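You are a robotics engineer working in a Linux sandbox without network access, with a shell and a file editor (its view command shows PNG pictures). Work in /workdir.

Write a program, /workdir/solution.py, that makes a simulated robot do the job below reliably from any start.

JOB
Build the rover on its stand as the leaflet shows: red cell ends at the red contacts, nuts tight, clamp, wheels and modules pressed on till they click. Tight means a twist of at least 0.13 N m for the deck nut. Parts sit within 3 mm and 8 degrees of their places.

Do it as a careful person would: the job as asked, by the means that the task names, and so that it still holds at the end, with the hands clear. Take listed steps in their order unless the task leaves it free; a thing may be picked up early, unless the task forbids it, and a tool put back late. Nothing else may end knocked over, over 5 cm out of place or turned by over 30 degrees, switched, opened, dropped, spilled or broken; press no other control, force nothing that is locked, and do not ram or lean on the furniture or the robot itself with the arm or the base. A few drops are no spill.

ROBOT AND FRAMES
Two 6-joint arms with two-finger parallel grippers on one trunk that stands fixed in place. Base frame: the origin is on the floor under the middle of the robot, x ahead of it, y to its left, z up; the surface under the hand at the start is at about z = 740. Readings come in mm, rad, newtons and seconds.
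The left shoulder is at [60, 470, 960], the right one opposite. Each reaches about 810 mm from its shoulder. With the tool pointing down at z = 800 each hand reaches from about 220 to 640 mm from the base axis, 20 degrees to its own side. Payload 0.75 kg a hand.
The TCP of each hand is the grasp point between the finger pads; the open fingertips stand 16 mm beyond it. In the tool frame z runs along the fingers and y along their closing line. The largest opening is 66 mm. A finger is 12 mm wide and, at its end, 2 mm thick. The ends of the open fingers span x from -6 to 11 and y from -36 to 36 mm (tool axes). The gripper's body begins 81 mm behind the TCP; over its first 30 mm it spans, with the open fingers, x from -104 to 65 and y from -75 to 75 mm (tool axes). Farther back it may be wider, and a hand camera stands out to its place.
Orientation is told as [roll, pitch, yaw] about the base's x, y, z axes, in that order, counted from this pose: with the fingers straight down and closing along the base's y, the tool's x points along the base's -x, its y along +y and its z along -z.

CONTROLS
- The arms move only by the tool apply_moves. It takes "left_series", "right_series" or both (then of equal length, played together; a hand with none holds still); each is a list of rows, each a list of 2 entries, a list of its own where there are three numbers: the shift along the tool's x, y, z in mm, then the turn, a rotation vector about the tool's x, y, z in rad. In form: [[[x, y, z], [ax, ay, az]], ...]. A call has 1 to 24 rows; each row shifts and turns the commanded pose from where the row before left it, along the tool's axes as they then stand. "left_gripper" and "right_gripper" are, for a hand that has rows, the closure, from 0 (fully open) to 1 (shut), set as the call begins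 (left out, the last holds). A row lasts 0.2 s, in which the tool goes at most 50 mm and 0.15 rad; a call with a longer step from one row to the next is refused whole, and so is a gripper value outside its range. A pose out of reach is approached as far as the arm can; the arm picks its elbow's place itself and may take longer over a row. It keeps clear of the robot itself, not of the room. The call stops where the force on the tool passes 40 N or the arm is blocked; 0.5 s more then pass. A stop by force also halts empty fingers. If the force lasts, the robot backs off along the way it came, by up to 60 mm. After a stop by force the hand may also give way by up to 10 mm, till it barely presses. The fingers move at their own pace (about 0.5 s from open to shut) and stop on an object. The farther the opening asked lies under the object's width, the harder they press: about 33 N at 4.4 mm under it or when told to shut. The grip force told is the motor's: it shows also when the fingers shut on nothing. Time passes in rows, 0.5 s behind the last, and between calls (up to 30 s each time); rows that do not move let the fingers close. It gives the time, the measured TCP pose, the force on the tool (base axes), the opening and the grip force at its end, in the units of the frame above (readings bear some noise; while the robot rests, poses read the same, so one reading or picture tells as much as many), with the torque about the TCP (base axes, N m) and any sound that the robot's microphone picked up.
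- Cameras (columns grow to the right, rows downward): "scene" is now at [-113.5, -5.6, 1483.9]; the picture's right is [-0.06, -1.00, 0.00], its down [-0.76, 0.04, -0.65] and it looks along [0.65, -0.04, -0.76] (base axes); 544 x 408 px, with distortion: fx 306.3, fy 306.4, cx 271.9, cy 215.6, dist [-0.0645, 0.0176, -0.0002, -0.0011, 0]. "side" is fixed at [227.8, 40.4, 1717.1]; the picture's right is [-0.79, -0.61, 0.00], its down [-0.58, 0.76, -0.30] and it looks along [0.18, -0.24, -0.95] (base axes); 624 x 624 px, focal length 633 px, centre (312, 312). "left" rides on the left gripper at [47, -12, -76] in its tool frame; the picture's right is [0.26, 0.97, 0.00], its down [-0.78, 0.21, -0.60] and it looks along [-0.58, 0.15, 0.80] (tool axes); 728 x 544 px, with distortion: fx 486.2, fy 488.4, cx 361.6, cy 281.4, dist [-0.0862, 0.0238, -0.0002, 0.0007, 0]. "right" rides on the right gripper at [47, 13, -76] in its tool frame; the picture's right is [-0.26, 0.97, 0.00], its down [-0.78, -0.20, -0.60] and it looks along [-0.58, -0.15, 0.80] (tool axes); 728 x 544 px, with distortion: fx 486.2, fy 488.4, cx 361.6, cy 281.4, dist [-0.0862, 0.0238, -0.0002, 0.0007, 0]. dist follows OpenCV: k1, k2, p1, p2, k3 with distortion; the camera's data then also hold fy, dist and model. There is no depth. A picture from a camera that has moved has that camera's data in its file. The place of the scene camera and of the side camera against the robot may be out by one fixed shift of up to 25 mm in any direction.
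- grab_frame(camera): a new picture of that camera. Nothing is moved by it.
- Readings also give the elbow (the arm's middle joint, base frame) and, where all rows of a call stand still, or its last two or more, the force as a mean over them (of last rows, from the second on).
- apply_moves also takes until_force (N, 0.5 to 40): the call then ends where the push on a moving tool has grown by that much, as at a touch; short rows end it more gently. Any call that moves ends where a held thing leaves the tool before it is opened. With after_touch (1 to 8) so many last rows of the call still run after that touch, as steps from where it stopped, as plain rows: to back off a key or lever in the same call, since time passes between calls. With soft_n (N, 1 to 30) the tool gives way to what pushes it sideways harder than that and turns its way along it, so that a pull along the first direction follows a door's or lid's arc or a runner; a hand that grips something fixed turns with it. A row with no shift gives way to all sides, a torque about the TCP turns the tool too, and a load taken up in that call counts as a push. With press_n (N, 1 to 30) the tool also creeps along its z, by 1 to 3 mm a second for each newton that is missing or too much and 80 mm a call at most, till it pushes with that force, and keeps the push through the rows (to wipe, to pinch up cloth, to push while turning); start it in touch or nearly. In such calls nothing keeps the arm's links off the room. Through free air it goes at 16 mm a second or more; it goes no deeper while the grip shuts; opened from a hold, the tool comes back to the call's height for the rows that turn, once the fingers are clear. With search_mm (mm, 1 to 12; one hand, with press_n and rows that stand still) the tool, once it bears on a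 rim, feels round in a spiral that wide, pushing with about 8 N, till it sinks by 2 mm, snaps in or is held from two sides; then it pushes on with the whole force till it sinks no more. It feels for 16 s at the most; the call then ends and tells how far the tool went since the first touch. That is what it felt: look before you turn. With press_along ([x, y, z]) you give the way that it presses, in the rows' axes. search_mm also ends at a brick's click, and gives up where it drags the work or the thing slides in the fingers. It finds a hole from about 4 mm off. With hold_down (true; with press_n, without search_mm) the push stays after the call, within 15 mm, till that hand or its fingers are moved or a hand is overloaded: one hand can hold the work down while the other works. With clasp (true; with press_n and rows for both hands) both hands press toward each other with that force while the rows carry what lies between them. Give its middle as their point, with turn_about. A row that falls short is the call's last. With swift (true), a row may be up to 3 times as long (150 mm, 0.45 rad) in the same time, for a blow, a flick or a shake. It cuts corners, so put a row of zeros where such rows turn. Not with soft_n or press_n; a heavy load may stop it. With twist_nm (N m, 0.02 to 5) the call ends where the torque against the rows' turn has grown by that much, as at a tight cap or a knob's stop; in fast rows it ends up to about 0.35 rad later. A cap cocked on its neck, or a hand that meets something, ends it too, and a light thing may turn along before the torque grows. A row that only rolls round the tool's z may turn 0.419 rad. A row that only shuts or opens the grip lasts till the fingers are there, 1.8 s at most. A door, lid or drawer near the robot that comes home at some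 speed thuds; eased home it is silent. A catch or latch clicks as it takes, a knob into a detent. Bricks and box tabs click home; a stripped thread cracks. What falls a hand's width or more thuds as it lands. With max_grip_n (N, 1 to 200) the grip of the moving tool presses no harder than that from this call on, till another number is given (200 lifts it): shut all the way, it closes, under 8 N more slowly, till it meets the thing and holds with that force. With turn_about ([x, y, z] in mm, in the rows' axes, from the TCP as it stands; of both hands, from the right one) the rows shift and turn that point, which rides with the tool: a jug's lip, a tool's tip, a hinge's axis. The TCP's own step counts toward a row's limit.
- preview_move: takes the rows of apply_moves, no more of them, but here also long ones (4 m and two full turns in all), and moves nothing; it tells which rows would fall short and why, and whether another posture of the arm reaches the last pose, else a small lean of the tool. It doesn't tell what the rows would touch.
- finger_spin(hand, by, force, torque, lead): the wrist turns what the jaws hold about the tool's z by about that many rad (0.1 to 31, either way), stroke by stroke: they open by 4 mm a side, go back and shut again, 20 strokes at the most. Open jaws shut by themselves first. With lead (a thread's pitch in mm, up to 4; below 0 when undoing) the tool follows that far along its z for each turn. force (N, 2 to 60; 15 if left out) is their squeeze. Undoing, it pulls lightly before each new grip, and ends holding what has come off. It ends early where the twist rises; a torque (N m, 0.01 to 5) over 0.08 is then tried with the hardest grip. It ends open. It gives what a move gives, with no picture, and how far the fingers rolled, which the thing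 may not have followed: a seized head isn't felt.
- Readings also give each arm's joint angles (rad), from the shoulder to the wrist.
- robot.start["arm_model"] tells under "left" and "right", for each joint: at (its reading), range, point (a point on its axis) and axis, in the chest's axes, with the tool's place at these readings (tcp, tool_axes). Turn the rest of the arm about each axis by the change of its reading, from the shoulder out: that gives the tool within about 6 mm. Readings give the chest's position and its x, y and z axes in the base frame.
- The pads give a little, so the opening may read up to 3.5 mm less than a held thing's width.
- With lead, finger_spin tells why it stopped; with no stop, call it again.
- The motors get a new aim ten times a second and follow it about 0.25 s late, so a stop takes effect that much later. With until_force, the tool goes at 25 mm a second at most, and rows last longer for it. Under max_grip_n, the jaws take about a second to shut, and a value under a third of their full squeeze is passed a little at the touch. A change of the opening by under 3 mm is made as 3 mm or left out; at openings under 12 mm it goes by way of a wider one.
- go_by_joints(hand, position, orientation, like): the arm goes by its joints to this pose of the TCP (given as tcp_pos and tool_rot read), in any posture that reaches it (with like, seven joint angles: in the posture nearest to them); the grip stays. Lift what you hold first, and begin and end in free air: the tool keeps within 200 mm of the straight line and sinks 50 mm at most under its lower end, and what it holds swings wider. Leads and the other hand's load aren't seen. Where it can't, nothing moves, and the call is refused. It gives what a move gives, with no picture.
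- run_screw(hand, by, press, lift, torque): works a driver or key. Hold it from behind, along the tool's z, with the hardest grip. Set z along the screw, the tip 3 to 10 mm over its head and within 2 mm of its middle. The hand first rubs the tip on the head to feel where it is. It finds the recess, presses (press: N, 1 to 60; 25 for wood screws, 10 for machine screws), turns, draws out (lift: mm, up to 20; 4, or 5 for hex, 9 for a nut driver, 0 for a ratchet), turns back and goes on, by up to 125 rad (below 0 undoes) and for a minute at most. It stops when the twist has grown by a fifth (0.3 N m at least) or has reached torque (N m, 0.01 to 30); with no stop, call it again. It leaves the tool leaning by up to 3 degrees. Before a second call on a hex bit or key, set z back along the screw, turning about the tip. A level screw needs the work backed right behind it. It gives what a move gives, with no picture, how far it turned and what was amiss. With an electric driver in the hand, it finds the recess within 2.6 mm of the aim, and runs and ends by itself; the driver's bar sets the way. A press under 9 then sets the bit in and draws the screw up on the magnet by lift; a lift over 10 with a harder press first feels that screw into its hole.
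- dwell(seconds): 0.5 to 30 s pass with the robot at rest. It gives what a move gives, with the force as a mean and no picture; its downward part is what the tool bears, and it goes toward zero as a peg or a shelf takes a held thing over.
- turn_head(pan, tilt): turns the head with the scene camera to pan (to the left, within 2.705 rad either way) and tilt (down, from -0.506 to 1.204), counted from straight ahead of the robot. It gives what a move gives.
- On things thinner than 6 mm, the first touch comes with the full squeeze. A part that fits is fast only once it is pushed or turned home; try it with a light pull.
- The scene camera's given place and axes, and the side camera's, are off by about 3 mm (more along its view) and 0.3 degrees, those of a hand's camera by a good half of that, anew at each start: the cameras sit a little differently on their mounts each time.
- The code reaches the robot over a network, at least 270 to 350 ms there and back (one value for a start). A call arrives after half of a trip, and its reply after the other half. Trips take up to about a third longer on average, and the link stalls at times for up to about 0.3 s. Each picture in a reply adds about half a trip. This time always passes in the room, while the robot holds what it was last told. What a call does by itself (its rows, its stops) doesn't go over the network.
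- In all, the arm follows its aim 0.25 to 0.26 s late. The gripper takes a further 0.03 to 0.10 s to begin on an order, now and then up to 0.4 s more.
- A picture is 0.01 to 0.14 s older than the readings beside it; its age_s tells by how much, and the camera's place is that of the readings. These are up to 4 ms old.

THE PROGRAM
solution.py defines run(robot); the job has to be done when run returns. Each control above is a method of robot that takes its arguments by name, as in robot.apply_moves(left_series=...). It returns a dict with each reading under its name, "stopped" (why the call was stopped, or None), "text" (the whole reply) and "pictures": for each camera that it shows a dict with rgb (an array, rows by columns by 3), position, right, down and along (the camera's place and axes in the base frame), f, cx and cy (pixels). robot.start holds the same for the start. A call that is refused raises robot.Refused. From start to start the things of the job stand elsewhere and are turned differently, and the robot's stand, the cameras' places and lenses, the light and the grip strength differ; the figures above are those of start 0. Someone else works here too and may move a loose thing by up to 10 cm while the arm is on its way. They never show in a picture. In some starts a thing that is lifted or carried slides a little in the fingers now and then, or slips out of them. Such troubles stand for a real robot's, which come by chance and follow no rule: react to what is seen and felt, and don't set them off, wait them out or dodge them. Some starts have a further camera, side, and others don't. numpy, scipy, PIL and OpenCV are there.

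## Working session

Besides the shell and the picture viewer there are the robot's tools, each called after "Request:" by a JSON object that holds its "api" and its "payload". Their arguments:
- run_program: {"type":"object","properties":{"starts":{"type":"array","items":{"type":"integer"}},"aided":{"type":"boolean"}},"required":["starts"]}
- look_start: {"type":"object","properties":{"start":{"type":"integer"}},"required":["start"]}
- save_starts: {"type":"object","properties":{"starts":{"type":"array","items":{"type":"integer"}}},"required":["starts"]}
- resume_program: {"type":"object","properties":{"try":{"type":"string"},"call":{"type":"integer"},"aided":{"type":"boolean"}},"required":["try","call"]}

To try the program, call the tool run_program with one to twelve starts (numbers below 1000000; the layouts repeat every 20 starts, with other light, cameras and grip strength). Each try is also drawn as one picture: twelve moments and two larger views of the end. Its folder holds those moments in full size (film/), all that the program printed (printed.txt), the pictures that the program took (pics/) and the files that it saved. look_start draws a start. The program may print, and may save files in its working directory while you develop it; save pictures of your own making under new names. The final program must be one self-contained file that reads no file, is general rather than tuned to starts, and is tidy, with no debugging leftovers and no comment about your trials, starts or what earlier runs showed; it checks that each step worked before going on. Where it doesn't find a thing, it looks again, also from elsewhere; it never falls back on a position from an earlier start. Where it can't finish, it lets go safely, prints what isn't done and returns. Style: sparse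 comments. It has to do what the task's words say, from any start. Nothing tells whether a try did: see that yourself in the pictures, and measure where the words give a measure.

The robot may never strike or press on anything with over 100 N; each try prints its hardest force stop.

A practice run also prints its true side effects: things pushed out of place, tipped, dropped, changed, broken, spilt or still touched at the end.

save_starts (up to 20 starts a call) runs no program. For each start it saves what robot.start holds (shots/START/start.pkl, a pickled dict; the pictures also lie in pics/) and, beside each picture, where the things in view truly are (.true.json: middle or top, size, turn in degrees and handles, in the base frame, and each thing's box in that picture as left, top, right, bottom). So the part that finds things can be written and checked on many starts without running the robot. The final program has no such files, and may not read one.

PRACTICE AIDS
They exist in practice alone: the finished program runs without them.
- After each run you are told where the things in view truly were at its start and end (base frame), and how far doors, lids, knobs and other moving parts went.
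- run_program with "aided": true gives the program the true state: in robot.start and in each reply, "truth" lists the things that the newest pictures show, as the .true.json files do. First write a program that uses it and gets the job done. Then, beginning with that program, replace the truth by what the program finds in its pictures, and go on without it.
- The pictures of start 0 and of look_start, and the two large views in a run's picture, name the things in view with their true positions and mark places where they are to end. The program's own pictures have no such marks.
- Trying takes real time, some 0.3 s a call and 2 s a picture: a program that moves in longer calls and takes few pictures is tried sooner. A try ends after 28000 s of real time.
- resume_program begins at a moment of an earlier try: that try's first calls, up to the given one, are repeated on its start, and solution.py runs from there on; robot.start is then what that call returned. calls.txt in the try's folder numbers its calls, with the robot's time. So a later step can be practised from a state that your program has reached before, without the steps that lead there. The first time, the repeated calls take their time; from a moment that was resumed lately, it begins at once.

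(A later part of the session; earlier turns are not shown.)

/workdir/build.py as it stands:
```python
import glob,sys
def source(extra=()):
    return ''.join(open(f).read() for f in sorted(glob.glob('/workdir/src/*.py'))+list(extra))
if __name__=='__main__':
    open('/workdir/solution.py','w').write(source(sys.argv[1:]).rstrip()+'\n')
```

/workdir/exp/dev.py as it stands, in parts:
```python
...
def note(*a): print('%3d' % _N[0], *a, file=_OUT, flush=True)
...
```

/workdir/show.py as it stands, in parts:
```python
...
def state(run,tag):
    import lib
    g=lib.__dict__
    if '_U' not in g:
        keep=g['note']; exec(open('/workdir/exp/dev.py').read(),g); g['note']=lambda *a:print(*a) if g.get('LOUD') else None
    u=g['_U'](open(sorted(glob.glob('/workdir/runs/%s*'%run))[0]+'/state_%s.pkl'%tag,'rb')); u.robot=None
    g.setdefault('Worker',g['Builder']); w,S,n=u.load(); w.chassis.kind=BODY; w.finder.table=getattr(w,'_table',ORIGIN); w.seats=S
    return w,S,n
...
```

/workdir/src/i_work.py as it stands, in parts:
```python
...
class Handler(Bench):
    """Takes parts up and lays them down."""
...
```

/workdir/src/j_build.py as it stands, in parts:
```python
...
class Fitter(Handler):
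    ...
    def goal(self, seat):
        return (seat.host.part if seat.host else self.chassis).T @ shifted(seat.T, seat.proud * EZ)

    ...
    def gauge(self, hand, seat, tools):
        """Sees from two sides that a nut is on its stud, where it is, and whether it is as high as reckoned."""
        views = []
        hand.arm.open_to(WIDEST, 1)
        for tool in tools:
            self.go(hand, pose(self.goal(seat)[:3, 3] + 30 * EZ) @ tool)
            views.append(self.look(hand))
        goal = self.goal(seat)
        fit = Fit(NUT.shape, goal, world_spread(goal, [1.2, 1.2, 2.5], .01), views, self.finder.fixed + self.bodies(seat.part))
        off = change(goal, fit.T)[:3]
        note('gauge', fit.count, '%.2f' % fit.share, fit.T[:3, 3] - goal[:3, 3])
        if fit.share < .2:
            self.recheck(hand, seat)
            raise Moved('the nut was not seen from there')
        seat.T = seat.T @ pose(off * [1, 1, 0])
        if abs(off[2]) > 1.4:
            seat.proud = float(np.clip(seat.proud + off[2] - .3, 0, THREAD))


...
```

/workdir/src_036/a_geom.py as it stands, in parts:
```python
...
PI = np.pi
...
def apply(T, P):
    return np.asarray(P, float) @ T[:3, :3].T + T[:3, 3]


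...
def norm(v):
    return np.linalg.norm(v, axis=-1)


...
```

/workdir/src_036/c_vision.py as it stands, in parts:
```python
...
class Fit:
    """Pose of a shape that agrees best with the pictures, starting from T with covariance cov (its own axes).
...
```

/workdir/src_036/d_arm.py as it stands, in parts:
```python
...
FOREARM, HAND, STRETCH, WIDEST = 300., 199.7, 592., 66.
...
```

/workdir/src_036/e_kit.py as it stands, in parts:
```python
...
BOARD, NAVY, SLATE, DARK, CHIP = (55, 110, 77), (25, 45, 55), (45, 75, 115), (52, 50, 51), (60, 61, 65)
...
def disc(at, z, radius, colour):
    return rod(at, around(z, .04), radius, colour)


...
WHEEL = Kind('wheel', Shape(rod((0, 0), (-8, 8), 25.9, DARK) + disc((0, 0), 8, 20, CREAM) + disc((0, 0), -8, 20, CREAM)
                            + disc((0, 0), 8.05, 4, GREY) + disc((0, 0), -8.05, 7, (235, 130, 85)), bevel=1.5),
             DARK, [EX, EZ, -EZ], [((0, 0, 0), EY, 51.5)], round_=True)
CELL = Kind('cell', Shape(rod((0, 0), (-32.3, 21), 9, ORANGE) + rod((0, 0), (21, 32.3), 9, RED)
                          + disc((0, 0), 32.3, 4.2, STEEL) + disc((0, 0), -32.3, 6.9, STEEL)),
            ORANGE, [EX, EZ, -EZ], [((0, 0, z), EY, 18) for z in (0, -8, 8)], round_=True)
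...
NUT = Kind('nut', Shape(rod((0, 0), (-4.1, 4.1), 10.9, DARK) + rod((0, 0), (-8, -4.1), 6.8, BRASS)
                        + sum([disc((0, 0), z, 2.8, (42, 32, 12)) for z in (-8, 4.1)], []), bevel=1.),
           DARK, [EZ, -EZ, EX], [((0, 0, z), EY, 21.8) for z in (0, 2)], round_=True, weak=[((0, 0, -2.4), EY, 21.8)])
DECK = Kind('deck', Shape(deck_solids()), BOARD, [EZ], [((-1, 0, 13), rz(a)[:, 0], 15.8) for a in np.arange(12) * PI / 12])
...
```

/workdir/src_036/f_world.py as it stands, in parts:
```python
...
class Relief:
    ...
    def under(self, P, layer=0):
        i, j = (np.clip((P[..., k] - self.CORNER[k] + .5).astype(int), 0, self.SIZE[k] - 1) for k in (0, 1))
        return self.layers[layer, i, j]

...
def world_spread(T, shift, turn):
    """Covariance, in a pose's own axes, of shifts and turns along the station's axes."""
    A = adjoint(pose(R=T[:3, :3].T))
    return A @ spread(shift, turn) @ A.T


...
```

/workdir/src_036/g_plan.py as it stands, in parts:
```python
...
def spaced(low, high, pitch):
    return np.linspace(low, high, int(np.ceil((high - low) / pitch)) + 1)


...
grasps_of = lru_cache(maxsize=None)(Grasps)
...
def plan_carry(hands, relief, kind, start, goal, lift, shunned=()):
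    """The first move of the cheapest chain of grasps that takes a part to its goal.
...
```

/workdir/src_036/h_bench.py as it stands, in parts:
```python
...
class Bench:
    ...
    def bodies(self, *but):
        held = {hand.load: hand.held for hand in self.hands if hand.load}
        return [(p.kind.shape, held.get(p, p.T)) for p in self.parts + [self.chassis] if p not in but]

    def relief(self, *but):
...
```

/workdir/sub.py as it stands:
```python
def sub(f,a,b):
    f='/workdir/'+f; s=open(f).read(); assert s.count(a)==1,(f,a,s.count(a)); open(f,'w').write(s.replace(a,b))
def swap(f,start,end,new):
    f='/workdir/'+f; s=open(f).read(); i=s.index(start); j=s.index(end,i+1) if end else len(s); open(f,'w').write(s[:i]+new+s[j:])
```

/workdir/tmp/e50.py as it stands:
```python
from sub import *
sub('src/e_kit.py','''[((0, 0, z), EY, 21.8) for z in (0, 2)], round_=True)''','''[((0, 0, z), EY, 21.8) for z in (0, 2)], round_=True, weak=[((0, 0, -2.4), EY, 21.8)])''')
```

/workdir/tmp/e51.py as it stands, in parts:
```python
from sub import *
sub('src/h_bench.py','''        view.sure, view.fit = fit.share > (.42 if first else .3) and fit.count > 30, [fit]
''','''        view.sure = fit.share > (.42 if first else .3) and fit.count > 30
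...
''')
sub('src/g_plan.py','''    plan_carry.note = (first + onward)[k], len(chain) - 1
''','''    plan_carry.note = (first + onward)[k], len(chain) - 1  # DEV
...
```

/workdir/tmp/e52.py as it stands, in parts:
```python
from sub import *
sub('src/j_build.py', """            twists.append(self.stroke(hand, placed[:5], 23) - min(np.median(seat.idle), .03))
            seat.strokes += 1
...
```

```bash
cd /workdir; sed -n 1,30p src/a_geom.py; cat src/f_world.py | grep -v "^\s*note("
```

```text
"""Builds the rover kit on its stand.

The station and the parts are described by boxes and cylinders. Their edges are fitted to the hand
cameras' pictures, which gives the true pose of the hand and of every part in the station's frame.
Lengths are in mm, angles in rad.
"""
import itertools
import re
from collections import namedtuple
from contextlib import suppress
from functools import lru_cache

import cv2
import numpy as np
from scipy.linalg import block_diag
from scipy.spatial import ConvexHull
from scipy.spatial.transform import Rotation

cv2.setNumThreads(1)
PI = np.pi
EX, EY, EZ = np.eye(3)
DOWN, ORIGIN = np.diag([-1., 1., -1.]), np.eye(4)


class Trouble(Exception):
    """A step did not work out."""


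class Stopped(Trouble):
    """The robot ended a move by itself."""


# ---------------------------------------------------------------- what is known of the bench

FINGER_HULLS = ([(x, y, 19.5) for x in (-3, 7.5) for y in (0, 2)] + [(x, y, -45) for x in (-17, 19.5) for y in (3, 32)],
                [(x, y, z) for x, z in ((18, -31), (41.5, -64), (-20, -62), (-15, -31)) for y in (3, 40)])


class Hand:
    """An arm as it truly stands in the station's frame.

    A Kalman filter learns from the arm's pictures where its base stands, how its camera is mounted, and how its
    joints differ from their readings: by an offset, by the load and by the angle. The rest is a passing error.
    Where the fingers meet is learnt from the parts that they hold.
    """
    BASE, PASSING, MOUNT, OFFSET, LOAD, GAIN = range(6)
    MIDDLE = np.array([0, .8, 1, 0, 1.3, 0])
    REST = spread(.15, .0008)

    def __init__(self, arm, picture, base):
        self.arm, self.side, self.base = arm, arm.side, base
        self.told_mount = inv(arm.tool(arm.q)) @ View(picture).T
        self.errors, self.seen_at, self.meetings, self.centre = np.zeros((6, 6)), arm.q, [0.], ORIGIN
        self.cov = block_diag(spread([15, 15, 6], [.008, .008, .03]), self.REST, spread([1.2, 1.2, 1.8], .003),
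                              spread(.02, .045), spread(.002, .002), spread(.002, .002))
        self.load = self.grip = self.first_grip = self.pinch = self.anchor = None
        self.idle = arm.joints(pose([270, 440 * arm.side, 1030], DOWN))[0]

    def bend(self, q):
        e = self.errors
        return e[self.OFFSET] + e[self.LOAD] * self.arm.weight_torque(q) + e[self.GAIN] * (q - self.MIDDLE)

    def tool(self, q=None):
        q = self.arm.q if q is None else q
        return self.base @ self.arm.tool(q + self.bend(q)) @ step(self.errors[self.PASSING]) @ self.centre

    @property
    def mount(self):
        return inv(self.centre) @ self.told_mount @ step(self.errors[self.MOUNT])

    def joints(self, T):
        ideal = self.arm.joints(inv(self.base) @ T @ inv(step(self.errors[self.PASSING]) @ self.centre))[0]
        return ideal - self.bend(ideal - self.bend(ideal))

    def recentre(self, aside):
        self.meetings.append(self.centre[1, 3] + aside)
        self.centre = pose(np.median(self.meetings) * EY)

    @property
    def shoulder(self):
        return apply(self.base, self.arm.shoulder)

    @property
    def held(self):
        return self.tool() @ self.grip

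    def view(self, picture):
        view = View(picture)
        q = self.arm.q = self.arm.joints(view.T @ inv(self.told_mount))[0]
        keep = np.exp(-np.abs(q - self.seen_at) @ LEVER / 150)
        fade = np.repeat([1, keep, 1, 1, 1, 1], 6)
        self.errors[self.PASSING] *= keep
        self.cov *= np.outer(fade, fade)
        self.cov[6:12, 6:12] += (1.1 - keep ** 2) * self.REST
        view.T, self.seen_at = self.tool() @ self.mount, q
        for hull, side in itertools.product(FINGER_HULLS, BOTH):
            P = (np.array(hull) + [0, self.arm.width / 2, 0]) * [1, side, 1]
            P = (P[:, None, None] + (P[:, None] - P[:, None, None]) * np.linspace(0, 1, 8)[:, None]).reshape(-1, 3)
            outline_ = cv2.convexHull(np.clip(view.pixel(apply(inv(self.mount), P)), -9000, 9000).astype(np.int32))
            cv2.fillConvexPoly(view.free, outline_, 0)
            cv2.polylines(view.free, [outline_], True, 0, 14)
        return view

    def effects(self):
        """How each error moves the station as the camera sees it."""
        q, tool = self.arm.q, self.tool()
        J = adjoint(self.base) @ self.arm.jacobian(q + self.bend(q), np.zeros(3))
        return -np.hstack([np.eye(6), adjoint(tool), adjoint(tool @ self.mount), J,
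                           J * self.arm.weight_torque(q), J * (q - self.MIDDLE)])

    def doubt(self):
        H = self.effects()
        return H @ self.cov @ H.T

    def learn(self, view, station, info):
        H, S = self.effects(), self.doubt()
        gain, camera = self.cov @ H.T @ np.linalg.inv(S), inv(station) @ view.T
        self.cov -= gain @ (S - np.linalg.inv(np.linalg.inv(S) + info)) @ gain.T
        for _ in range(3):
            self.errors += (gain @ change(np.eye(4), self.tool() @ self.mount @ inv(camera))).reshape(6, 6)
            self.base, self.errors[self.BASE] = step(self.errors[self.BASE]) @ self.base, 0
        view.T = self.tool() @ self.mount

    def drift(self):
        """The level motion of the table against the station since the anchor (joint angles, camera pose) was set."""
        now, then = self.tool(self.anchor[0]) @ self.mount, self.anchor[1]
        turn = rz(heading((now @ inv(then))[:, 0]))
        return pose((now[:3, 3] - turn @ then[:3, 3]) * [1, 1, 0], turn)

    def unsettle(self, shift):
        """Allows for the station having slid."""
        self.cov[:6, :6] += sliding(shift, 200)


@lru_cache(maxsize=60)
def heights(shape, placed):
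    """Lowest corner and cells of a placed shape's height map, at 1 mm."""
    T = np.frombuffer(placed).reshape(4, 4)
    P, scene = apply(T, shape.hull), Scene([(shape, T)])
    low = np.maximum(np.floor(P[:, :2].min(0)), Relief.CORNER).astype(int)
    size = np.maximum(np.minimum(np.ceil(P[:, :2].max(0)) + 1, Relief.CORNER + Relief.SIZE).astype(int) - low, 1)
    cells, eye = np.c_[np.indices(size).reshape(2, -1).T + low, np.zeros(size.prod())], np.array([0, 0, 1e6])
    z = []
    for chunk in np.array_split(unit(cells - eye), 1 + len(cells) // 8000):
        reach, which, _ = scene.cast(eye, chunk)
        z.append(np.where(which >= 0, eye[2] + reach * chunk[:, 2], TABLE_Z))
    return low - Relief.CORNER, np.concatenate(z).reshape(size).astype(np.float32)


class Relief:
    """The height of the highest thing over each spot of the bench, and within some distances of it."""
    CORNER, SIZE = np.array([-380, -600]), np.array([720, 1200])
    WIDENED = (0, 1, 3, 6, 11, 17)

    def __init__(self, bodies):
        z = np.full(self.SIZE, TABLE_Z, np.float32)
        for shape, T in bodies:
            (i, j), patch = heights(shape, T.tobytes())
            window = z[i:i + patch.shape[0], j:j + patch.shape[1]]
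            np.maximum(window, patch[:window.shape[0], :window.shape[1]], out=window)
        layers = [z]
        for r in np.diff(self.WIDENED):
            layers.append(cv2.dilate(layers[-1], (norm(np.indices((2 * r + 1,) * 2).T - r) < r + .3).astype(np.uint8)))
        self.layers = np.array(layers)

    def under(self, P, layer=0):
        i, j = (np.clip((P[..., k] - self.CORNER[k] + .5).astype(int), 0, self.SIZE[k] - 1) for k in (0, 1))
        return self.layers[layer, i, j]

    def dropped(self, shape, T):
        P = apply(T, shape.points)
        return shifted(T, EZ * (self.under(P) - P[:, 2]).max())


class Part:
    def __init__(self, kind, T, views=()):
        self.kind, self.T, self.views = kind, T, list(views)
        self.merit = self.weight = 0.
        self.seat = None

    @property
    def body(self):
        return self.kind.shape, self.T


def world_spread(T, shift, turn):
    """Covariance, in a pose's own axes, of shifts and turns along the station's axes."""
    A = adjoint(pose(R=T[:3, :3].T))
    return A @ spread(shift, turn) @ A.T


class Finder:
    """Finds loose parts in pictures: by colour, then by colour patterns, then by edges."""
    CELL, LEAST, FAINT = 4, .2, .09

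    def __init__(self):
        self.table, self.depth = ORIGIN, 150
        self.mat, self.ground = Relief([(MAT, ORIGIN)]), Relief([(STATION, ORIGIN)])

    @property
    def fixed(self):
        return [(MAT, ORIGIN), (TABLE, self.table), (STAND, ORIGIN)]

    def dropped(self, kind, T):
        """Where a part comes to lie: on the rover if its middle is over it, else on the mat."""
        return (self.ground if self.ground.under(T[:3, 3]) > self.mat.under(T[:3, 3]) else self.mat).dropped(kind.shape, T)

    def prepare(self, view, bodies):
        """Evens out a picture's light, and notes how well the known things explain it."""
        size = view.free.shape[1] // self.CELL, view.free.shape[0] // self.CELL
        uv = np.indices(size).T.reshape(-1, 2) * self.CELL + (self.CELL - 1) / 2
        scene, rays = Scene(self.fixed + bodies), view.rays(uv)
        reach, which, normal = scene.cast(view.T[:3, 3], rays)
        expected = tones(shaded(scene, which, normal)).reshape(*size[::-1], 3)
        seen = tones(cv2.resize(view.rgb, size, interpolation=cv2.INTER_AREA))
        view.spots = (view.T[:3, 3] + rays * reach[:, None]).reshape(expected.shape).astype(np.float32)
        x, y, z = np.moveaxis(apply(inv(self.table), view.spots), -1, 0)
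        inside = ((x > -198) | (np.abs(z) < 1)) & (np.abs(y) < 455) & (x < np.where(y < -250, 195, self.depth))
        view.inside = inside & view.shows(uv).reshape(inside.shape)
        plain = view.inside & (normal[:, 2] > .9).reshape(inside.shape) & (expected[..., 0] > 4.3)
        light = np.median((seen - expected)[plain], 0) * np.ones_like(seen) if plain.any() else 0 * seen
        for blur in (40, 14):
            weight = (plain * np.exp(-2 * misfit(seen - light, expected)))[..., None].astype(np.float32)
            smooth = cv2.GaussianBlur(np.dstack([(seen - expected - light) * weight, weight]), (0, 0), blur)
            light = light + smooth[..., :3] / (smooth[..., 3:] + .02)
        gain = np.exp(-light @ np.linalg.inv(TONES).T).astype(np.float32)
        view.gain, view.coarse = gain, tones(cv2.resize(view.rgb, size, interpolation=cv2.INTER_AREA) * gain)
        near = [np.roll(expected, shift, axis) for shift in (-1, 0, 1) for axis in (0, 1)]
        odd = (np.min([misfit(view.coarse, e, .045, .3, .09) for e in near], 0) * view.inside).astype(np.float32)
        view.unexplained = cv2.morphologyEx(np.minimum(odd, 2.5), cv2.MORPH_OPEN, np.ones((3, 3)))

    def explain(self, view, part):
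        uv = view.project(apply(part.T, part.kind.shape.hull)) / self.CELL
        hull = cv2.convexHull(np.clip(uv, -999, 999).astype(np.int32))
        cv2.fillConvexPoly(view.unexplained, hull, 0)
        cv2.polylines(view.unexplained, [hull], True, 0, 3)

    def evidence(self, view, P, expected):
        """How much better the given tones explain a picture at some points than the known things do."""
        uv = view.project(P)
        small = (uv + .5) / self.CELL - .5
        gain = sample(view.gain, small)
        unlike = unlikeness(tones(sample(view.rgb, uv) * gain), expected, 240 * gain)
        return np.maximum(sample(view.unexplained, small) - unlike, -.8) * view.shows(uv)

    def hints(self, kind, view):
        """Strengths and places of the patches that have a kind's colour."""
        like = np.min([unlikeness(view.coarse, np.array(kind.colour) * f, 240 * view.gain) for f in (1, .6)], 0)
        gain = np.maximum(view.unexplained - like, -.3) * view.inside
        width = kind.girth * view.focal[0] / self.CELL / max(view.T[2, 3], 100)
        gain = cv2.GaussianBlur(gain.astype(np.float32), (0, 0), width * .3)
        peaks = (gain == cv2.dilate(gain, np.ones((int(width) | 1,) * 2))) & (gain > .2) & view.inside
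        P = view.spots[peaks]
        up = view.T[:3, 3] - P
        return zip(gain[peaks], P + up / up[:, 2:] * min(kind.girth * .6, 18))

    def guesses(self, kind, view, place):
        """The resting poses near a place whose colours suit a picture best."""
        eye, found = view.T[:3, 3], []
        grid = np.c_[np.indices((5, 5)).reshape(2, -1).T - 2, np.zeros(25)] * kind.size
        leans = [np.eye(3)]
        for out, edge in ((EX, MAT_X[1]), (-EX, -MAT_X[0]), (EY, MAT_Y), (-EY, MAT_Y)):
            if -6 < place @ out - edge < kind.size + 4:
                leans += [rotation(np.cross(EZ, out) * a) for a in (.35, .7) if a * kind.girth < 18]
        for (n, rest), lean in itertools.product(enumerate(kind.rests), leans):
            for yaw in np.arange(1 if kind.round and abs(rest[2]) > .99 else 24) * PI / 12:
                if n and lean[2, 2] < 1 and kind.rests[n][2] < .99:
                    break
                T = pose(place, lean @ rz(yaw) @ swing(rest, EZ))
                for _ in range(2):
                    T = self.dropped(kind, T)
                    T = pose(eye + (place - eye) * (T[2, 3] - eye[2]) / (place[2] - eye[2]), T[:3, :3])
                P, expected, area = skin(kind.shape, T, eye, 13)
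                shift = np.zeros(3)
                for pitch in (.35, .12, .04)[:2 + (kind.size > 40)]:
                    score = self.evidence(view, P + (shift + grid * pitch)[:, None], expected).sum(1) * area
                    shift = shift + grid[score.argmax()] * pitch
                found.append((score.max() * (1 - .05 * n), n, shifted(T, shift)))
        found.sort(key=lambda f: -f[0])
        chosen = []
        for score, n, T in found:
            if score > .6 * found[0][0] and all(kind.off(T, other)[1] > .33 for _, other in chosen):
                if sum(m == n for m, _ in chosen) < 3:
                    chosen.append((n, self.dropped(kind, T)))
        return chosen[:6]

    def settle(self, kind, T, views, bodies, shift=3., turn=.15):
        """Fits a lying part; one that may lie flat is taken to."""
        others = self.fixed + bodies
        loose = Fit(kind.shape, T, spread(shift, turn), views, others, most=400)
        flat = kind.levelled(loose.T)
        sunk = self.dropped(kind, flat)
        lies = abs(sunk[2, 3] - flat[2, 3]) < 3 + 3 * (len(views) == 1)
        if lies:
            eye = views[-1].T[:3, 3]
            flat[:3, 3] = eye + (flat[:3, 3] - eye) * (sunk[2, 3] - eye[2]) / (flat[2, 3] - eye[2])
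        tight = Fit(kind.shape, flat, world_spread(flat, [1.5, 1.5, .15 if lies else 2], [.003, .003, .1]), views,
                    others, most=400)
        return tight if tight.score > .9 * loose.score - 3 else loose

    def showing(self, kind, T, views, most=3):
        """The views that show a pose best, from different sides."""
        P = apply(T, kind.shape.hull)
        worth = {v: v.shows(v.project(P)).mean() ** 2 / norm(v.T[:3, 3] - T[:3, 3]) for v in views
                 if v.shows(v.project(P)).mean() > .4}
        chosen = []
        while worth and len(chosen) < most:
            chosen.append(max(worth, key=worth.get))
            sight = chosen[-1].T[:3, 3] - T[:3, 3]
            worth = {v: w * min(1, angle(v.T[:3, 3] - T[:3, 3], sight) / .4) for v, w in worth.items() if v not in chosen}
        return chosen[::-1]

    def rate(self, kind, fit, views):
        """A part as fitted, with how well its edges and colours agree with the pictures."""
        skins = [skin(kind.shape, fit.T, v.T[:3, 3], 24) for v in views]
        gains = [self.evidence(v, P, expected) for v, (P, expected, _) in zip(views, skins)]
        part, gain = Part(kind, fit.T, views), np.concatenate(gains)
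        part.merit = fit.share * np.clip(gain.sum() / max(np.count_nonzero(gain), 1), 0, 1.5) * (fit.count > 20)
        part.weight = fit.share ** 2 * sum(g.sum() * s[2] for g, s in zip(gains, skins)) / len(views) * (fit.count > 20)
        return part

    def identify(self, kind, view, place, views, bodies):
        """The likeliest part of a kind near a place."""
        best, used = Part(kind, pose(place)), []
        while view not in used and len(used) < 2:
            used.append(view)
            for n, T in self.guesses(kind, view, place):
                chosen = self.showing(kind, T, views) or [view]
                part = self.rate(kind, self.settle(kind, T, chosen, bodies), chosen)
                part.weight *= 1 - .05 * n
                best = max(best, part, key=lambda p: p.weight)
            if best.merit > self.LEAST:
                place = apply(best.T, (kind.shape.hull.min(0) + kind.shape.hull.max(0)) / 2)
                view = ([v for v in best.views if v not in used] or [view])[-1]
        return best

    def search(self, kind, count, views, bodies, least, tries=5):
        """Up to so many parts of a kind that the known things don't account for."""
        hints = sorted([(s, P, v) for v in views for s, P in self.hints(kind, v)], key=lambda h: -h[0])
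        tried, found, parts = [], [], []
        known = [Part(kind, T) for shape, T in bodies if shape is kind.shape]
        for strength, place, view in hints:
            sure = [p for p in found if p.merit > .6]
            if len(sure) >= count or len(tried) >= count + tries:
                break
            if all(norm(place - p.T[:3, 3]) > kind.size + 3 for p in sure + known) and sum(norm(place - p) < 14 for p in tried) < 2:
                tried.append(place)
                found.append(self.identify(kind, view, place, views, bodies))
        for part in sorted([p for p in found if p.merit > least], key=lambda p: -p.merit):
            if len(parts) < count and all(norm(part.T[:3, 3] - p.T[:3, 3]) > .9 * kind.girth for p in parts + known):
                parts.append(part)
                for view in views:
                    self.explain(view, part)
        return parts
```

```bash
cd /workdir; grep -n -A3 "^def wrap" src/*.py; grep -n -B1 -A5 "def on_level" src/*.py; grep -n "STRETCH" src/*.py tmp/*.py lib.py show.py | head; grep -n -A5 "def plan(self" src/i_work.py; awk 'length>125 {print FILENAME": "FNR": "$0}' solution.py; cat exp/r2.py; head -20 lib.py
```

```text
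src/a_geom.py:85:def wrap(a, period=2 * PI):
src/a_geom.py-86-    return (a + period / 2) % period - period / 2
src/a_geom.py-87-
src/a_geom.py-88-
src/c_vision.py-48-
src/c_vision.py:49:    def on_level(self, uv, z):
src/c_vision.py-50-        d = self.rays(uv)
src/c_vision.py-51-        return self.T[:3, 3] + d * ((z - self.T[2, 3]) / d[:, 2:])
src/c_vision.py-52-
src/c_vision.py-53-    def shows(self, uv):
src/c_vision.py-54-        u, v = np.moveaxis(np.clip(uv, 0, np.array(self.free.shape[::-1]) - 1).round().astype(int), -1, 0)
src/d_arm.py:4:FOREARM, HAND, STRETCH, WIDEST = 300., 199.7, 592., 66.
tmp/clean.py:546:FOREARM, HAND, STRETCH, WIDEST = 300., 199.7, 592., 66.
206:    def plan(self, part, goal, lift=30 * EZ, without=None):
207-        m = plan_carry(self.hands, self.relief(part, without), part.kind, part.T, goal, lift, self.shunned)
208-        note('plan', part.kind.name, *((m.hand.arm.name, m.final, plan_carry.note, m.twist, (m.start @ (G := grasps_of(part.kind).poses[m.grasp]))[:3, 2], (m.end @ G)[:3, 2], m.end[:3, 3], G[:3, 3]) if m else ()))
209-        return m
210-
211-    def park(self, part):
solution.py: 942: SPACER = Kind('spacer', Shape(rod((0, 0), (-17, 17), 6.5, BRASS) + sum([disc((0, 0), 17 * s, 3.3, (45, 30, 8)) for s in BOTH], [])),
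solution.py: 1277:             if all(norm(place - p.T[:3, 3]) > kind.size + 3 for p in sure + known) and sum(norm(place - p) < 14 for p in tried) < 2:
solution.py: 1422:     ring = np.array([(r * np.cos(a), r * np.sin(a), 0) for r in spaced(0, min(kind.size, 30), 6) for a in np.arange(24) * PI / 12])
solution.py: 1569: FRAME = Shape(box((-300, 185), (-700, 700), (700, 840), DARK) + sum([rod((60, 470 * s), (840, 1000), 95, DARK) for s in BOTH], []))
solution.py: 1590:         behind = [apply(inv(self.finder.table) @ p.T, p.kind.shape.hull)[:, 0].max() - 162 for p in self.parts if abs(p.T[1, 3]) < 250]
solution.py: 1772:             T = max(sides, key=lambda T: sum(finder.evidence(v, *skin(kind.shape, T, v.T[:3, 3], 30)[:2]).sum() for v in views)
solution.py: 1974:         cost[0] -= 6 if part.kind in (DECK, WHEEL, CELL) or relief.under(apply(part.T, part.kind.shape.hull)).min() > -1 else -6
solution.py: 2325:         fit = Fit(NUT.shape, goal, world_spread(goal, [1.2, 1.2, 2.5], .01), views, self.finder.fixed + self.bodies(seat.part))


_run, _fill, _begin = run, Builder.fill, Builder.begin
def _filled(w, seat):
    _fill(w, seat); save(w, w.seats, w.seats.index(seat))
def _begun(w):
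    _begin(w)
    for p in w.parts: note(p.kind.name, '%.2f' % p.merit, p.T[:3, 3], p.T[2, :3])
    note('missing', [k.name for k in w.missing()]); save(w, w.seats, 's')
    if int(os.getcwd().split('start')[-1]) in json.load(open('/workdir/exp/cfg.json')).get('flip', []): flip_test(w, NUT, (-1,))
Builder.fill, Builder.begin = _filled, _begun
_print = print
def print(*a, **k):
    _print(*a, **k)
    if not k and not str(a[0]).startswith('Once'): note('PRINT', *a)
def run(robot):
    try: _run(_Spy(robot))
    except Exception: note(traceback.format_exc())
import os
os.environ['OPENBLAS_NUM_THREADS']='1'
import glob,pickle,time,json,sys
for _f in sorted(glob.glob('/workdir/src/*.py')): exec(compile(open(_f).read(),_f,'exec'))
DEBUG=os.environ.get('DBG','').split(',')
note=lambda *a:None
from mont import mont
np.set_printoptions(precision=2,suppress=True,linewidth=200)
def draw(view,bodies,others=(),scale=1,img=None,crop=None,cols=((0,255,255),(255,0,255),(0,255,0),(255,255,0)),gain=1):
    im=np.clip((view.rgb if img is None else img)[...,::-1]*gain,0,255).astype('u1')
    im=cv2.resize(im,None,fx=scale,fy=scale,interpolation=cv2.INTER_CUBIC)
    for i,(s,T) in enumerate(bodies):
        e=Edges(view,s,T,[b for j,b in enumerate(bodies) if j!=i]+list(others),3,most=5000,pitch=5./scale)
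        for u in (e.uv+.5)*scale-.5: cv2.circle(im,(int(u[0]*16),int(u[1]*16)),9,cols[i%len(cols)],-1,cv2.LINE_AA,4)
    if crop is not None:
        c=(view.project(crop[0])*scale).astype(int); r=crop[1]
        im=cv2.getRectSubPix(im,(2*r,2*r),(float(c[0]),float(c[1])))
    return im
```

```bash
cd /workdir; cat > tmp/e53.py <<'EOF'
from sub import *
swap('src/a_geom.py', "def wrap(a", "def ", "")
swap('src/c_vision.py', "    def on_level", "    def shows", "")
sub('src/d_arm.py', "FOREARM, HAND, STRETCH, WIDEST = 300., 199.7, 592., 66.", "FOREARM, HAND, WIDEST = 300., 199.7, 66.")
sub('src/f_world.py', "for strength, place, view in hints:", "for _, place, view in hints:")
sub('src/f_world.py', """            if all(norm(place - p.T[:3, 3]) > kind.size + 3 for p in sure + known) and sum(norm(place - p) < 14 for p in tried) < 2:
""", """            taken = any(norm(place - p.T[:3, 3]) <= kind.size + 3 for p in sure + known)
            if not taken and sum(norm(place - p) < 14 for p in tried) < 2:
""")
swap('src/i_work.py', "        m = plan_carry(", "    def park", """        return plan_carry(self.hands, self.relief(part, without), part.kind, part.T, goal, lift, self.shunned)

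""")
sub('src/e_kit.py', "BRASS) + sum([disc((0, 0), 17 * s, 3.3,", "BRASS)\n                              + sum([disc((0, 0), 17 * s, 3.3,")
sub('src/g_plan.py', "for r in spaced(0, min(kind.size, 30), 6) for a in", "for r in spaced(0, min(kind.size, 30), 6)\n                     for a in")
sub('src/h_bench.py', "(700, 840), DARK) + sum(", "(700, 840), DARK)\n              + sum(")
sub('src/h_bench.py', ".max() - 162 for p in", ".max() - 162\n                  for p in")
sub('src/h_bench.py', """[:2]).sum() for v in views)
                    + 4 * T""", """[:2]).sum()
                                             for v in views) + 4 * T""")
sub('src/i_work.py', """        cost[0] -= 6 if part.kind in (DECK, WHEEL, CELL) or relief.under(apply(part.T, part.kind.shape.hull)).min() > -1 else -6
""", """        on_mat = relief.under(apply(part.T, part.kind.shape.hull)).min() > -1
        cost[0] -= 6 if on_mat or part.kind in (DECK, WHEEL, CELL) else -6
""")
sub('src/j_build.py', """        goal = self.goal(seat)
        fit = Fit(NUT.shape, goal, world_spread(goal, [1.2, 1.2, 2.5], .01), views, self.finder.fixed + self.bodies(seat.part))
""", """        goal, others = self.goal(seat), self.finder.fixed + self.bodies(seat.part)
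        fit = Fit(NUT.shape, goal, world_spread(goal, [1.2, 1.2, 2.5], .01), views, others)
""")
open('/workdir/exp/dev.py', 'a').write('''
def wrap(a, period=2 * PI): return (a + period / 2) % period - period / 2
_plan = Handler.plan
def _planned(self, part, *a):
    m = _plan(self, part, *a)
    note('plan', part.kind.name, *((m.hand.arm.name, m.final, plan_carry.note, m.twist, (m.start @ (G := grasps_of(part.kind).poses[m.grasp]))[:3, 2], (m.end @ G)[:3, 2], m.end[:3, 3], G[:3, 3]) if m else ()))
    return m
Handler.plan = _planned
''')
open('/workdir/lib.py', 'a').write('''
def wrap(a, period=2 * PI): return (a + period / 2) % period - period / 2
''')
EOF
PYTHONPATH=. python3 tmp/e53.py; grep -n "self.plan(" src/*.py; python3 final.py; python3 tmp/lint.py | head -8; diff <(cat src_036/a_geom.py src_036/c_vision.py) <(cat src/a_geom.py src/c_vision.py); cat src/g_plan.py | grep -v "^\s*note(" | sed -n 1,205p
```

```text
src/i_work.py:216:                if move := self.plan(part, T):
src/j_build.py:351:            if move := self.plan(part, goal, lift):
src/j_build.py:355:            if other is not part and near and self.plan(part, goal, lift, other):
2524 lines; longest 123
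undefined []
long lines 0 0
33 # ---------------------------------------------------------------- geometry
139 # ---------------------------------------------------------------- shapes
292 # ---------------------------------------------------------------- pictures
535 # ---------------------------------------------------------------- arms
782 # ---------------------------------------------------------------- the kit
957 # ---------------------------------------------------------------- what is known of the bench
85,88d84
< def wrap(a, period=2 * PI):
<     return (a + period / 2) % period - period / 2
< 
< 
190,193d185
< 
<     def on_level(self, uv, z):
<         d = self.rays(uv)
<         return self.T[:3, 3] + d * ((z - self.T[2, 3]) / d[:, 2:])


# ---------------------------------------------------------------- planning

PAD_X = 3.3
FINGER = np.array([[-81, -20, 20, 16, 36], [-60, -26, 33, 6, 29], [-45, -22, 27, 4.5, 24], [0, -7.5, 13.7, 0, 7.8],
                   [16, -2.4, 9, 0, 2]])
PALM = [((-21, 21), (-76, 76), (-112, -79)), ((-36, 32), (-36, 36), (-150, -104)), ((45, 65), (-23, 23), (-92, -73)),
        ((-114, -62), (-23, 23), (-143, -102)), ((-32, 32), (-32, 32), (-235, -150))]
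DEPTHS = {6: 0., 10: .1, 13: .6, 15: 1.6}
HEADROOM = np.array([0, 1.2, 3, 4, 6, 12])
REGRASP, STRIDE = 4., PI / 28
Move = namedtuple('Move', 'hand grasp twist start end final')


def spaced(low, high, pitch):
    return np.linspace(low, high, int(np.ceil((high - low) / pitch)) + 1)


@lru_cache(maxsize=None)
def gripper(inner, outer):
    """Points on the gripper while it opens from one width to another, and the relief layer that each is tried on."""
    rows = []
    for z in (16, 13, 10, 6, 2, -2, -7, -12, -20, -28, -36, -45, -53, -60, -70, -80):
        x0, x1, y0, y1 = (np.interp(z, FINGER[:, 0], column) for column in FINGER.T[1:])
        rows += [(x, side * y, z, 1 if z > -15 else 3) for x in spaced(x0, x1, 3.2 if z > -15 else 11)
                 for y in (y0 + inner / 2, y1 + outer / 2) for side in BOTH]
    for spans in PALM:
        P = np.array(list(itertools.product(*[spaced(*s, 22) for s in spans])))
        rows += [(*p, 4) for p in P[((P == P.min(0)) | (P == P.max(0))).sum(1) > 1]]
    rows = np.array(rows, np.float32)
    return rows[:, :3], rows[:, 3].astype(int)


@lru_cache(maxsize=None)
def jaws(width):
    """The ends of the two fingers, as stacks of boxes."""
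    solids = []
    for z, side in itertools.product(range(-42, 16, 4), BOTH):
        x0, x1, y0, y1 = (np.interp(z, FINGER[:, 0], column) for column in FINGER.T[1:])
        solids += box((x0, x1), (side * (y0 + width / 2), side * (y1 + width / 2)), around(z, 2), BLACK)
    return Shape(solids)


def carried(tools, P):
    return P @ tools[:, :3, :3].transpose(0, 2, 1).astype(np.float32) + tools[:, None, :3, 3].astype(np.float32)


def crowding(relief, tools, inner, outer, roomy=0):
    """How deep the gripper, with its margins, dips into things at each tool pose; negative where it is clear."""
    P, layer = gripper(round(inner), round(outer))
    dips = [np.zeros(0)]
    for first in range(0, len(tools), 500):
        X = carried(tools[first:first + 500], P)
        dips.append((relief.under(X, layer + roomy) + HEADROOM[layer + roomy] - X[..., 2]).max(1))
    return np.concatenate(dips)


def strain(hand, tools, spare=.03):
    """How awkward tool poses are for an arm; infinite out of its reach."""
    q, far = hand.arm.joints(inv(hand.base) @ tools)
    q = q - hand.bend(hand.arm.q)
    margin = np.minimum(q - LOW, HIGH - q)
    bent = q[:, 2] - CRANK
    cost = 9.4 * np.maximum(.95 - bent, 0) ** 2 + 110 * np.maximum(.62 - bent, 0) ** 2
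    cost += .6 * (np.maximum(1 - margin / .25, 0) ** 2).sum(1)
    return np.where((margin.min(1) > spare) & (bent > .36 + 3 * spare) & (far > 250), cost, np.inf)


def sight(hand, tools):
    """The line from the camera to the fingertips."""
    return tools[..., :3, :3] @ unit(10 * EZ - hand.mount[:3, 3])


def gape(width, twist):
    """The least opening for a part that lies askew to the fingers by a twist."""
    return min(width + 5 + (5 + 44 * abs(twist) if twist else 0), WIDEST)


class Grasps:
    """All the ways to hold a kind of part: tool poses in its frame."""

    def __init__(self, kind):
        scene, rows = Scene([(kind.shape, np.eye(4))]), []
        for n, (middle, closing, width) in enumerate(kind.pinches):
            tried = [(swing(EY, closing) @ rz(flip) @ ry(a), depth)
                     for flip in (0, PI) for a in np.arange(36) * PI / 18 for depth in DEPTHS]
            poses = np.array([pose(middle - R @ [PAD_X, 0, depth], R) for R, depth in tried])
            P, layer = gripper(round(width + 2), round(width + 6))
            gaps = [scene.distance(X, 5.) - 1.5 * (layer - 1) - .3 for X in carried(poses, P).astype(float)]
            rows += [(T, n, width, DEPTHS[depth]) for T, gap, (_, depth) in zip(poses, gaps, tried) if gap.min() > 0]
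        self.poses, self.pinch, self.width, self.cost = (np.array(c) for c in zip(*rows))
        self.kind, self.middle = kind, np.array([kind.pinches[n][0] for n in self.pinch], float)
        self.weak = np.where(self.pinch < kind.firm, 0, np.inf)

    def costs(self, hand, T, relief=None, lift=30 * EZ, twist=0.):
        """The cost of each grasp on a part at T, and the like pose of the part that it is least for.

        Without a relief the part is taken to lie in the open. With a twist the fingers turn it as they close.
        """
        alike = self.kind.alike(T)
        a, g = np.nonzero(alike[:, 2, :3] @ self.poses[:, :3, 2].T < -.42)
        pivots = alike[a, :3, 3] + np.einsum('nij,nj->ni', alike[a, :3, :3], self.middle[g])
        tools = spun(alike[a] @ self.poses[g], twist, pivots)
        cost = strain(hand, tools)
        for part in (.3, .6, 1) if twist else ():
            swept = carried(spun(alike[a], twist * part, pivots), self.kind.shape.points[::6])
            cost[(relief.under(swept, 2) > swept[..., 2] + 1.5).any(1)] = np.inf
        keep = cost < np.inf
        a, g, tools, cost = a[keep], g[keep], tools[keep], cost[keep]
        raised = tools.copy()
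        raised[:, :3, 3] += lift
        cost = np.maximum(cost, .6 * strain(hand, raised)) + .5 * np.arccos(-tools[:, 2, 2].clip(-1, 1)) ** 2
        cost += np.arccos(-sight(hand, tools)[:, 2].clip(-1, 1)) ** 2 + 1.5 * tools[:, 2, 1] ** 2
        for width in np.unique(self.width[g]):
            k = np.flatnonzero((self.width[g] == width) & (cost < np.inf))
            if relief is None:
                P, layer = gripper(round(width), round(width + 6))
                rim = np.union1d(ConvexHull(P).vertices, np.flatnonzero(P[:, 2] == 16))
                low = (tools[k, 2, :3] @ P[rim].T + tools[k, 2, 3:] - HEADROOM[layer[rim]]).min(1)
                cost[k[low < apply(T, self.kind.shape.hull)[:, 2].min()]] = np.inf
            else:
                clear = crowding(relief, tools[k], width, gape(width, twist)) < 0
                cost[k[~clear]] = np.inf
                cost[k[clear]] += np.clip(crowding(relief, tools[k[clear]], width, width + 9, 1) / 4, 0, 1)
        table = np.full((len(alike), len(self.poses)), np.inf)
        table[a, g] = cost
        return table.min(0), alike[table.argmin(0)]


grasps_of = lru_cache(maxsize=None)(Grasps)


def parking_spots(relief, kind, handy_for, most=7):
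    """Empty spots of the mat, well apart, that lie near all of some points."""
    P = np.array([(x, y, 0.) for x in np.arange(-121, 120, 8) for y in np.arange(-336, 337, 8)])
    ring = np.array([(r * np.cos(a), r * np.sin(a), 0) for r in spaced(0, min(kind.size, 30), 6)
                     for a in np.arange(24) * PI / 12])
    P = P[np.all([np.abs(relief.under(P[:, None] + ring, layer)).max(1) < .5 for layer in (0, 2)], 0)]
    cost = np.max([norm(P - point) for point in handy_for], 0)
    cost += relief.under(P[:, None] + unit(ring) * (kind.size + 20), 3).mean(1) * 4
    spots = []
    while len(spots) < most and (cost < np.inf).any():
        spots.append(P[cost.argmin()])
        cost = np.where(norm(P - spots[-1]) < 50 + 12 * len(spots), np.inf, cost)
    return spots


def laid(relief, kind, spot, turns):
    """The poses, of some turns, in which a part lies on a spot of the mat with room all round it."""
    poses = [relief.dropped(kind.shape, pose(spot, R)) for R in turns]
    return [T for T in poses if max(np.abs(relief.under(apply(T, kind.shape.points), k)).max() for k in (0, 3)) < .5]


def plan_carry(hands, relief, kind, start, goal, lift, shunned=()):
    """The first move of the cheapest chain of grasps that takes a part to its goal.

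    The clamp, being slender, may be taken askew where it can't be taken otherwise.
    """
    grasps = grasps_of(kind)

    def row(T, *more):
        costs, poses = zip(*[grasps.costs(hand, T, *more) for hand in hands])
        return np.concatenate(costs), np.concatenate(poses)
    own = np.tile(grasps.cost, len(hands))
    last, goals = row(goal, relief, lift)
    last += np.tile(grasps.weak, len(hands))
    twists = np.array([0, .25, -.25, .45, -.45, .65, -.65, .85, -.85] if kind is CLAMP else [0.])
    first, starts = (np.array(c) for c in zip(*[row(start, relief, 30 * EZ, twist) for twist in twists]))
    first += (4 * (twists != 0) + 3 * np.abs(twists))[:, None]
    twists, starts, first = twists[first.argmin(0)], starts[first.argmin(0), np.arange(len(own))], first.min(0) + own
    turns = (starts @ np.tile(grasps.poses, (len(hands), 1, 1)))[:, :3, :3]
    for tool in shunned:
        first += 2 * np.exp(6 * ((turns * tool[:3, :3]).sum((1, 2)) - 3))
    if max(first.min(), last.min()) == np.inf:
        return None
    stops, fees = [], []
    if (first + last).min() > first.min() + last.min() + REGRASP + 1:
        spots = parking_spots(relief, kind, [hand.shoulder for hand in hands])
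        for spot, (n, rest) in itertools.product(spots, enumerate(kind.rests)):
            yaws = np.arange(1 if kind.round and abs(rest[2]) > .99 else 18) * PI / 9
            stops += laid(relief, kind, spot, [rz(yaw) @ swing(rest, EZ) for yaw in yaws])
            fees += [REGRASP + .7 * n] * (len(stops) - len(fees))
    table, checked = np.array([row(T)[0] for T in stops]).reshape(len(stops), len(own)), {}
    while True:
        onward, stop_for, next_grasp = last, np.full(len(own), -1), None
        for _ in range(3 * bool(stops)):
            next_grasp = (table + own + onward).argmin(1)
            through = table + ((table + own + onward).min(1) + fees)[:, None]
            stop_for = np.where(through.min(0) < last, through.argmin(0), -1)
            onward = np.minimum(through.min(0), last)
        k = (first + onward).argmin()
        if (first + onward)[k] == np.inf:
            return None
        chain = [stop_for[k]]
        while chain[-1] >= 0 and len(chain) < 4:
            chain.append(stop_for[next_grasp[chain[-1]]])
        fresh = [s for s in chain if s >= 0 and s not in checked]
        if not fresh:
            break
        for s in fresh:
            table[s], checked[s] = row(stops[s], relief)
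    hand, g = divmod(k, len(grasps.poses))
    plan_carry.note = (first + onward)[k], len(chain) - 1  # DEV
    return Move(hands[hand], g, twists[k], starts[k], goals[k] if chain[0] < 0 else checked[chain[0]][k], chain[0] < 0)
```

```bash
cd /workdir; echo '{}' > exp/cfg.json; python3 build.py exp/dev.py exp/r2.py; python3 -m py_compile solution.py && echo ok; df -h /workdir | tail -1; du -sh runs
```

```text
ok
/dev/vda        252G   39G   44G  47% /
37G	runs
```

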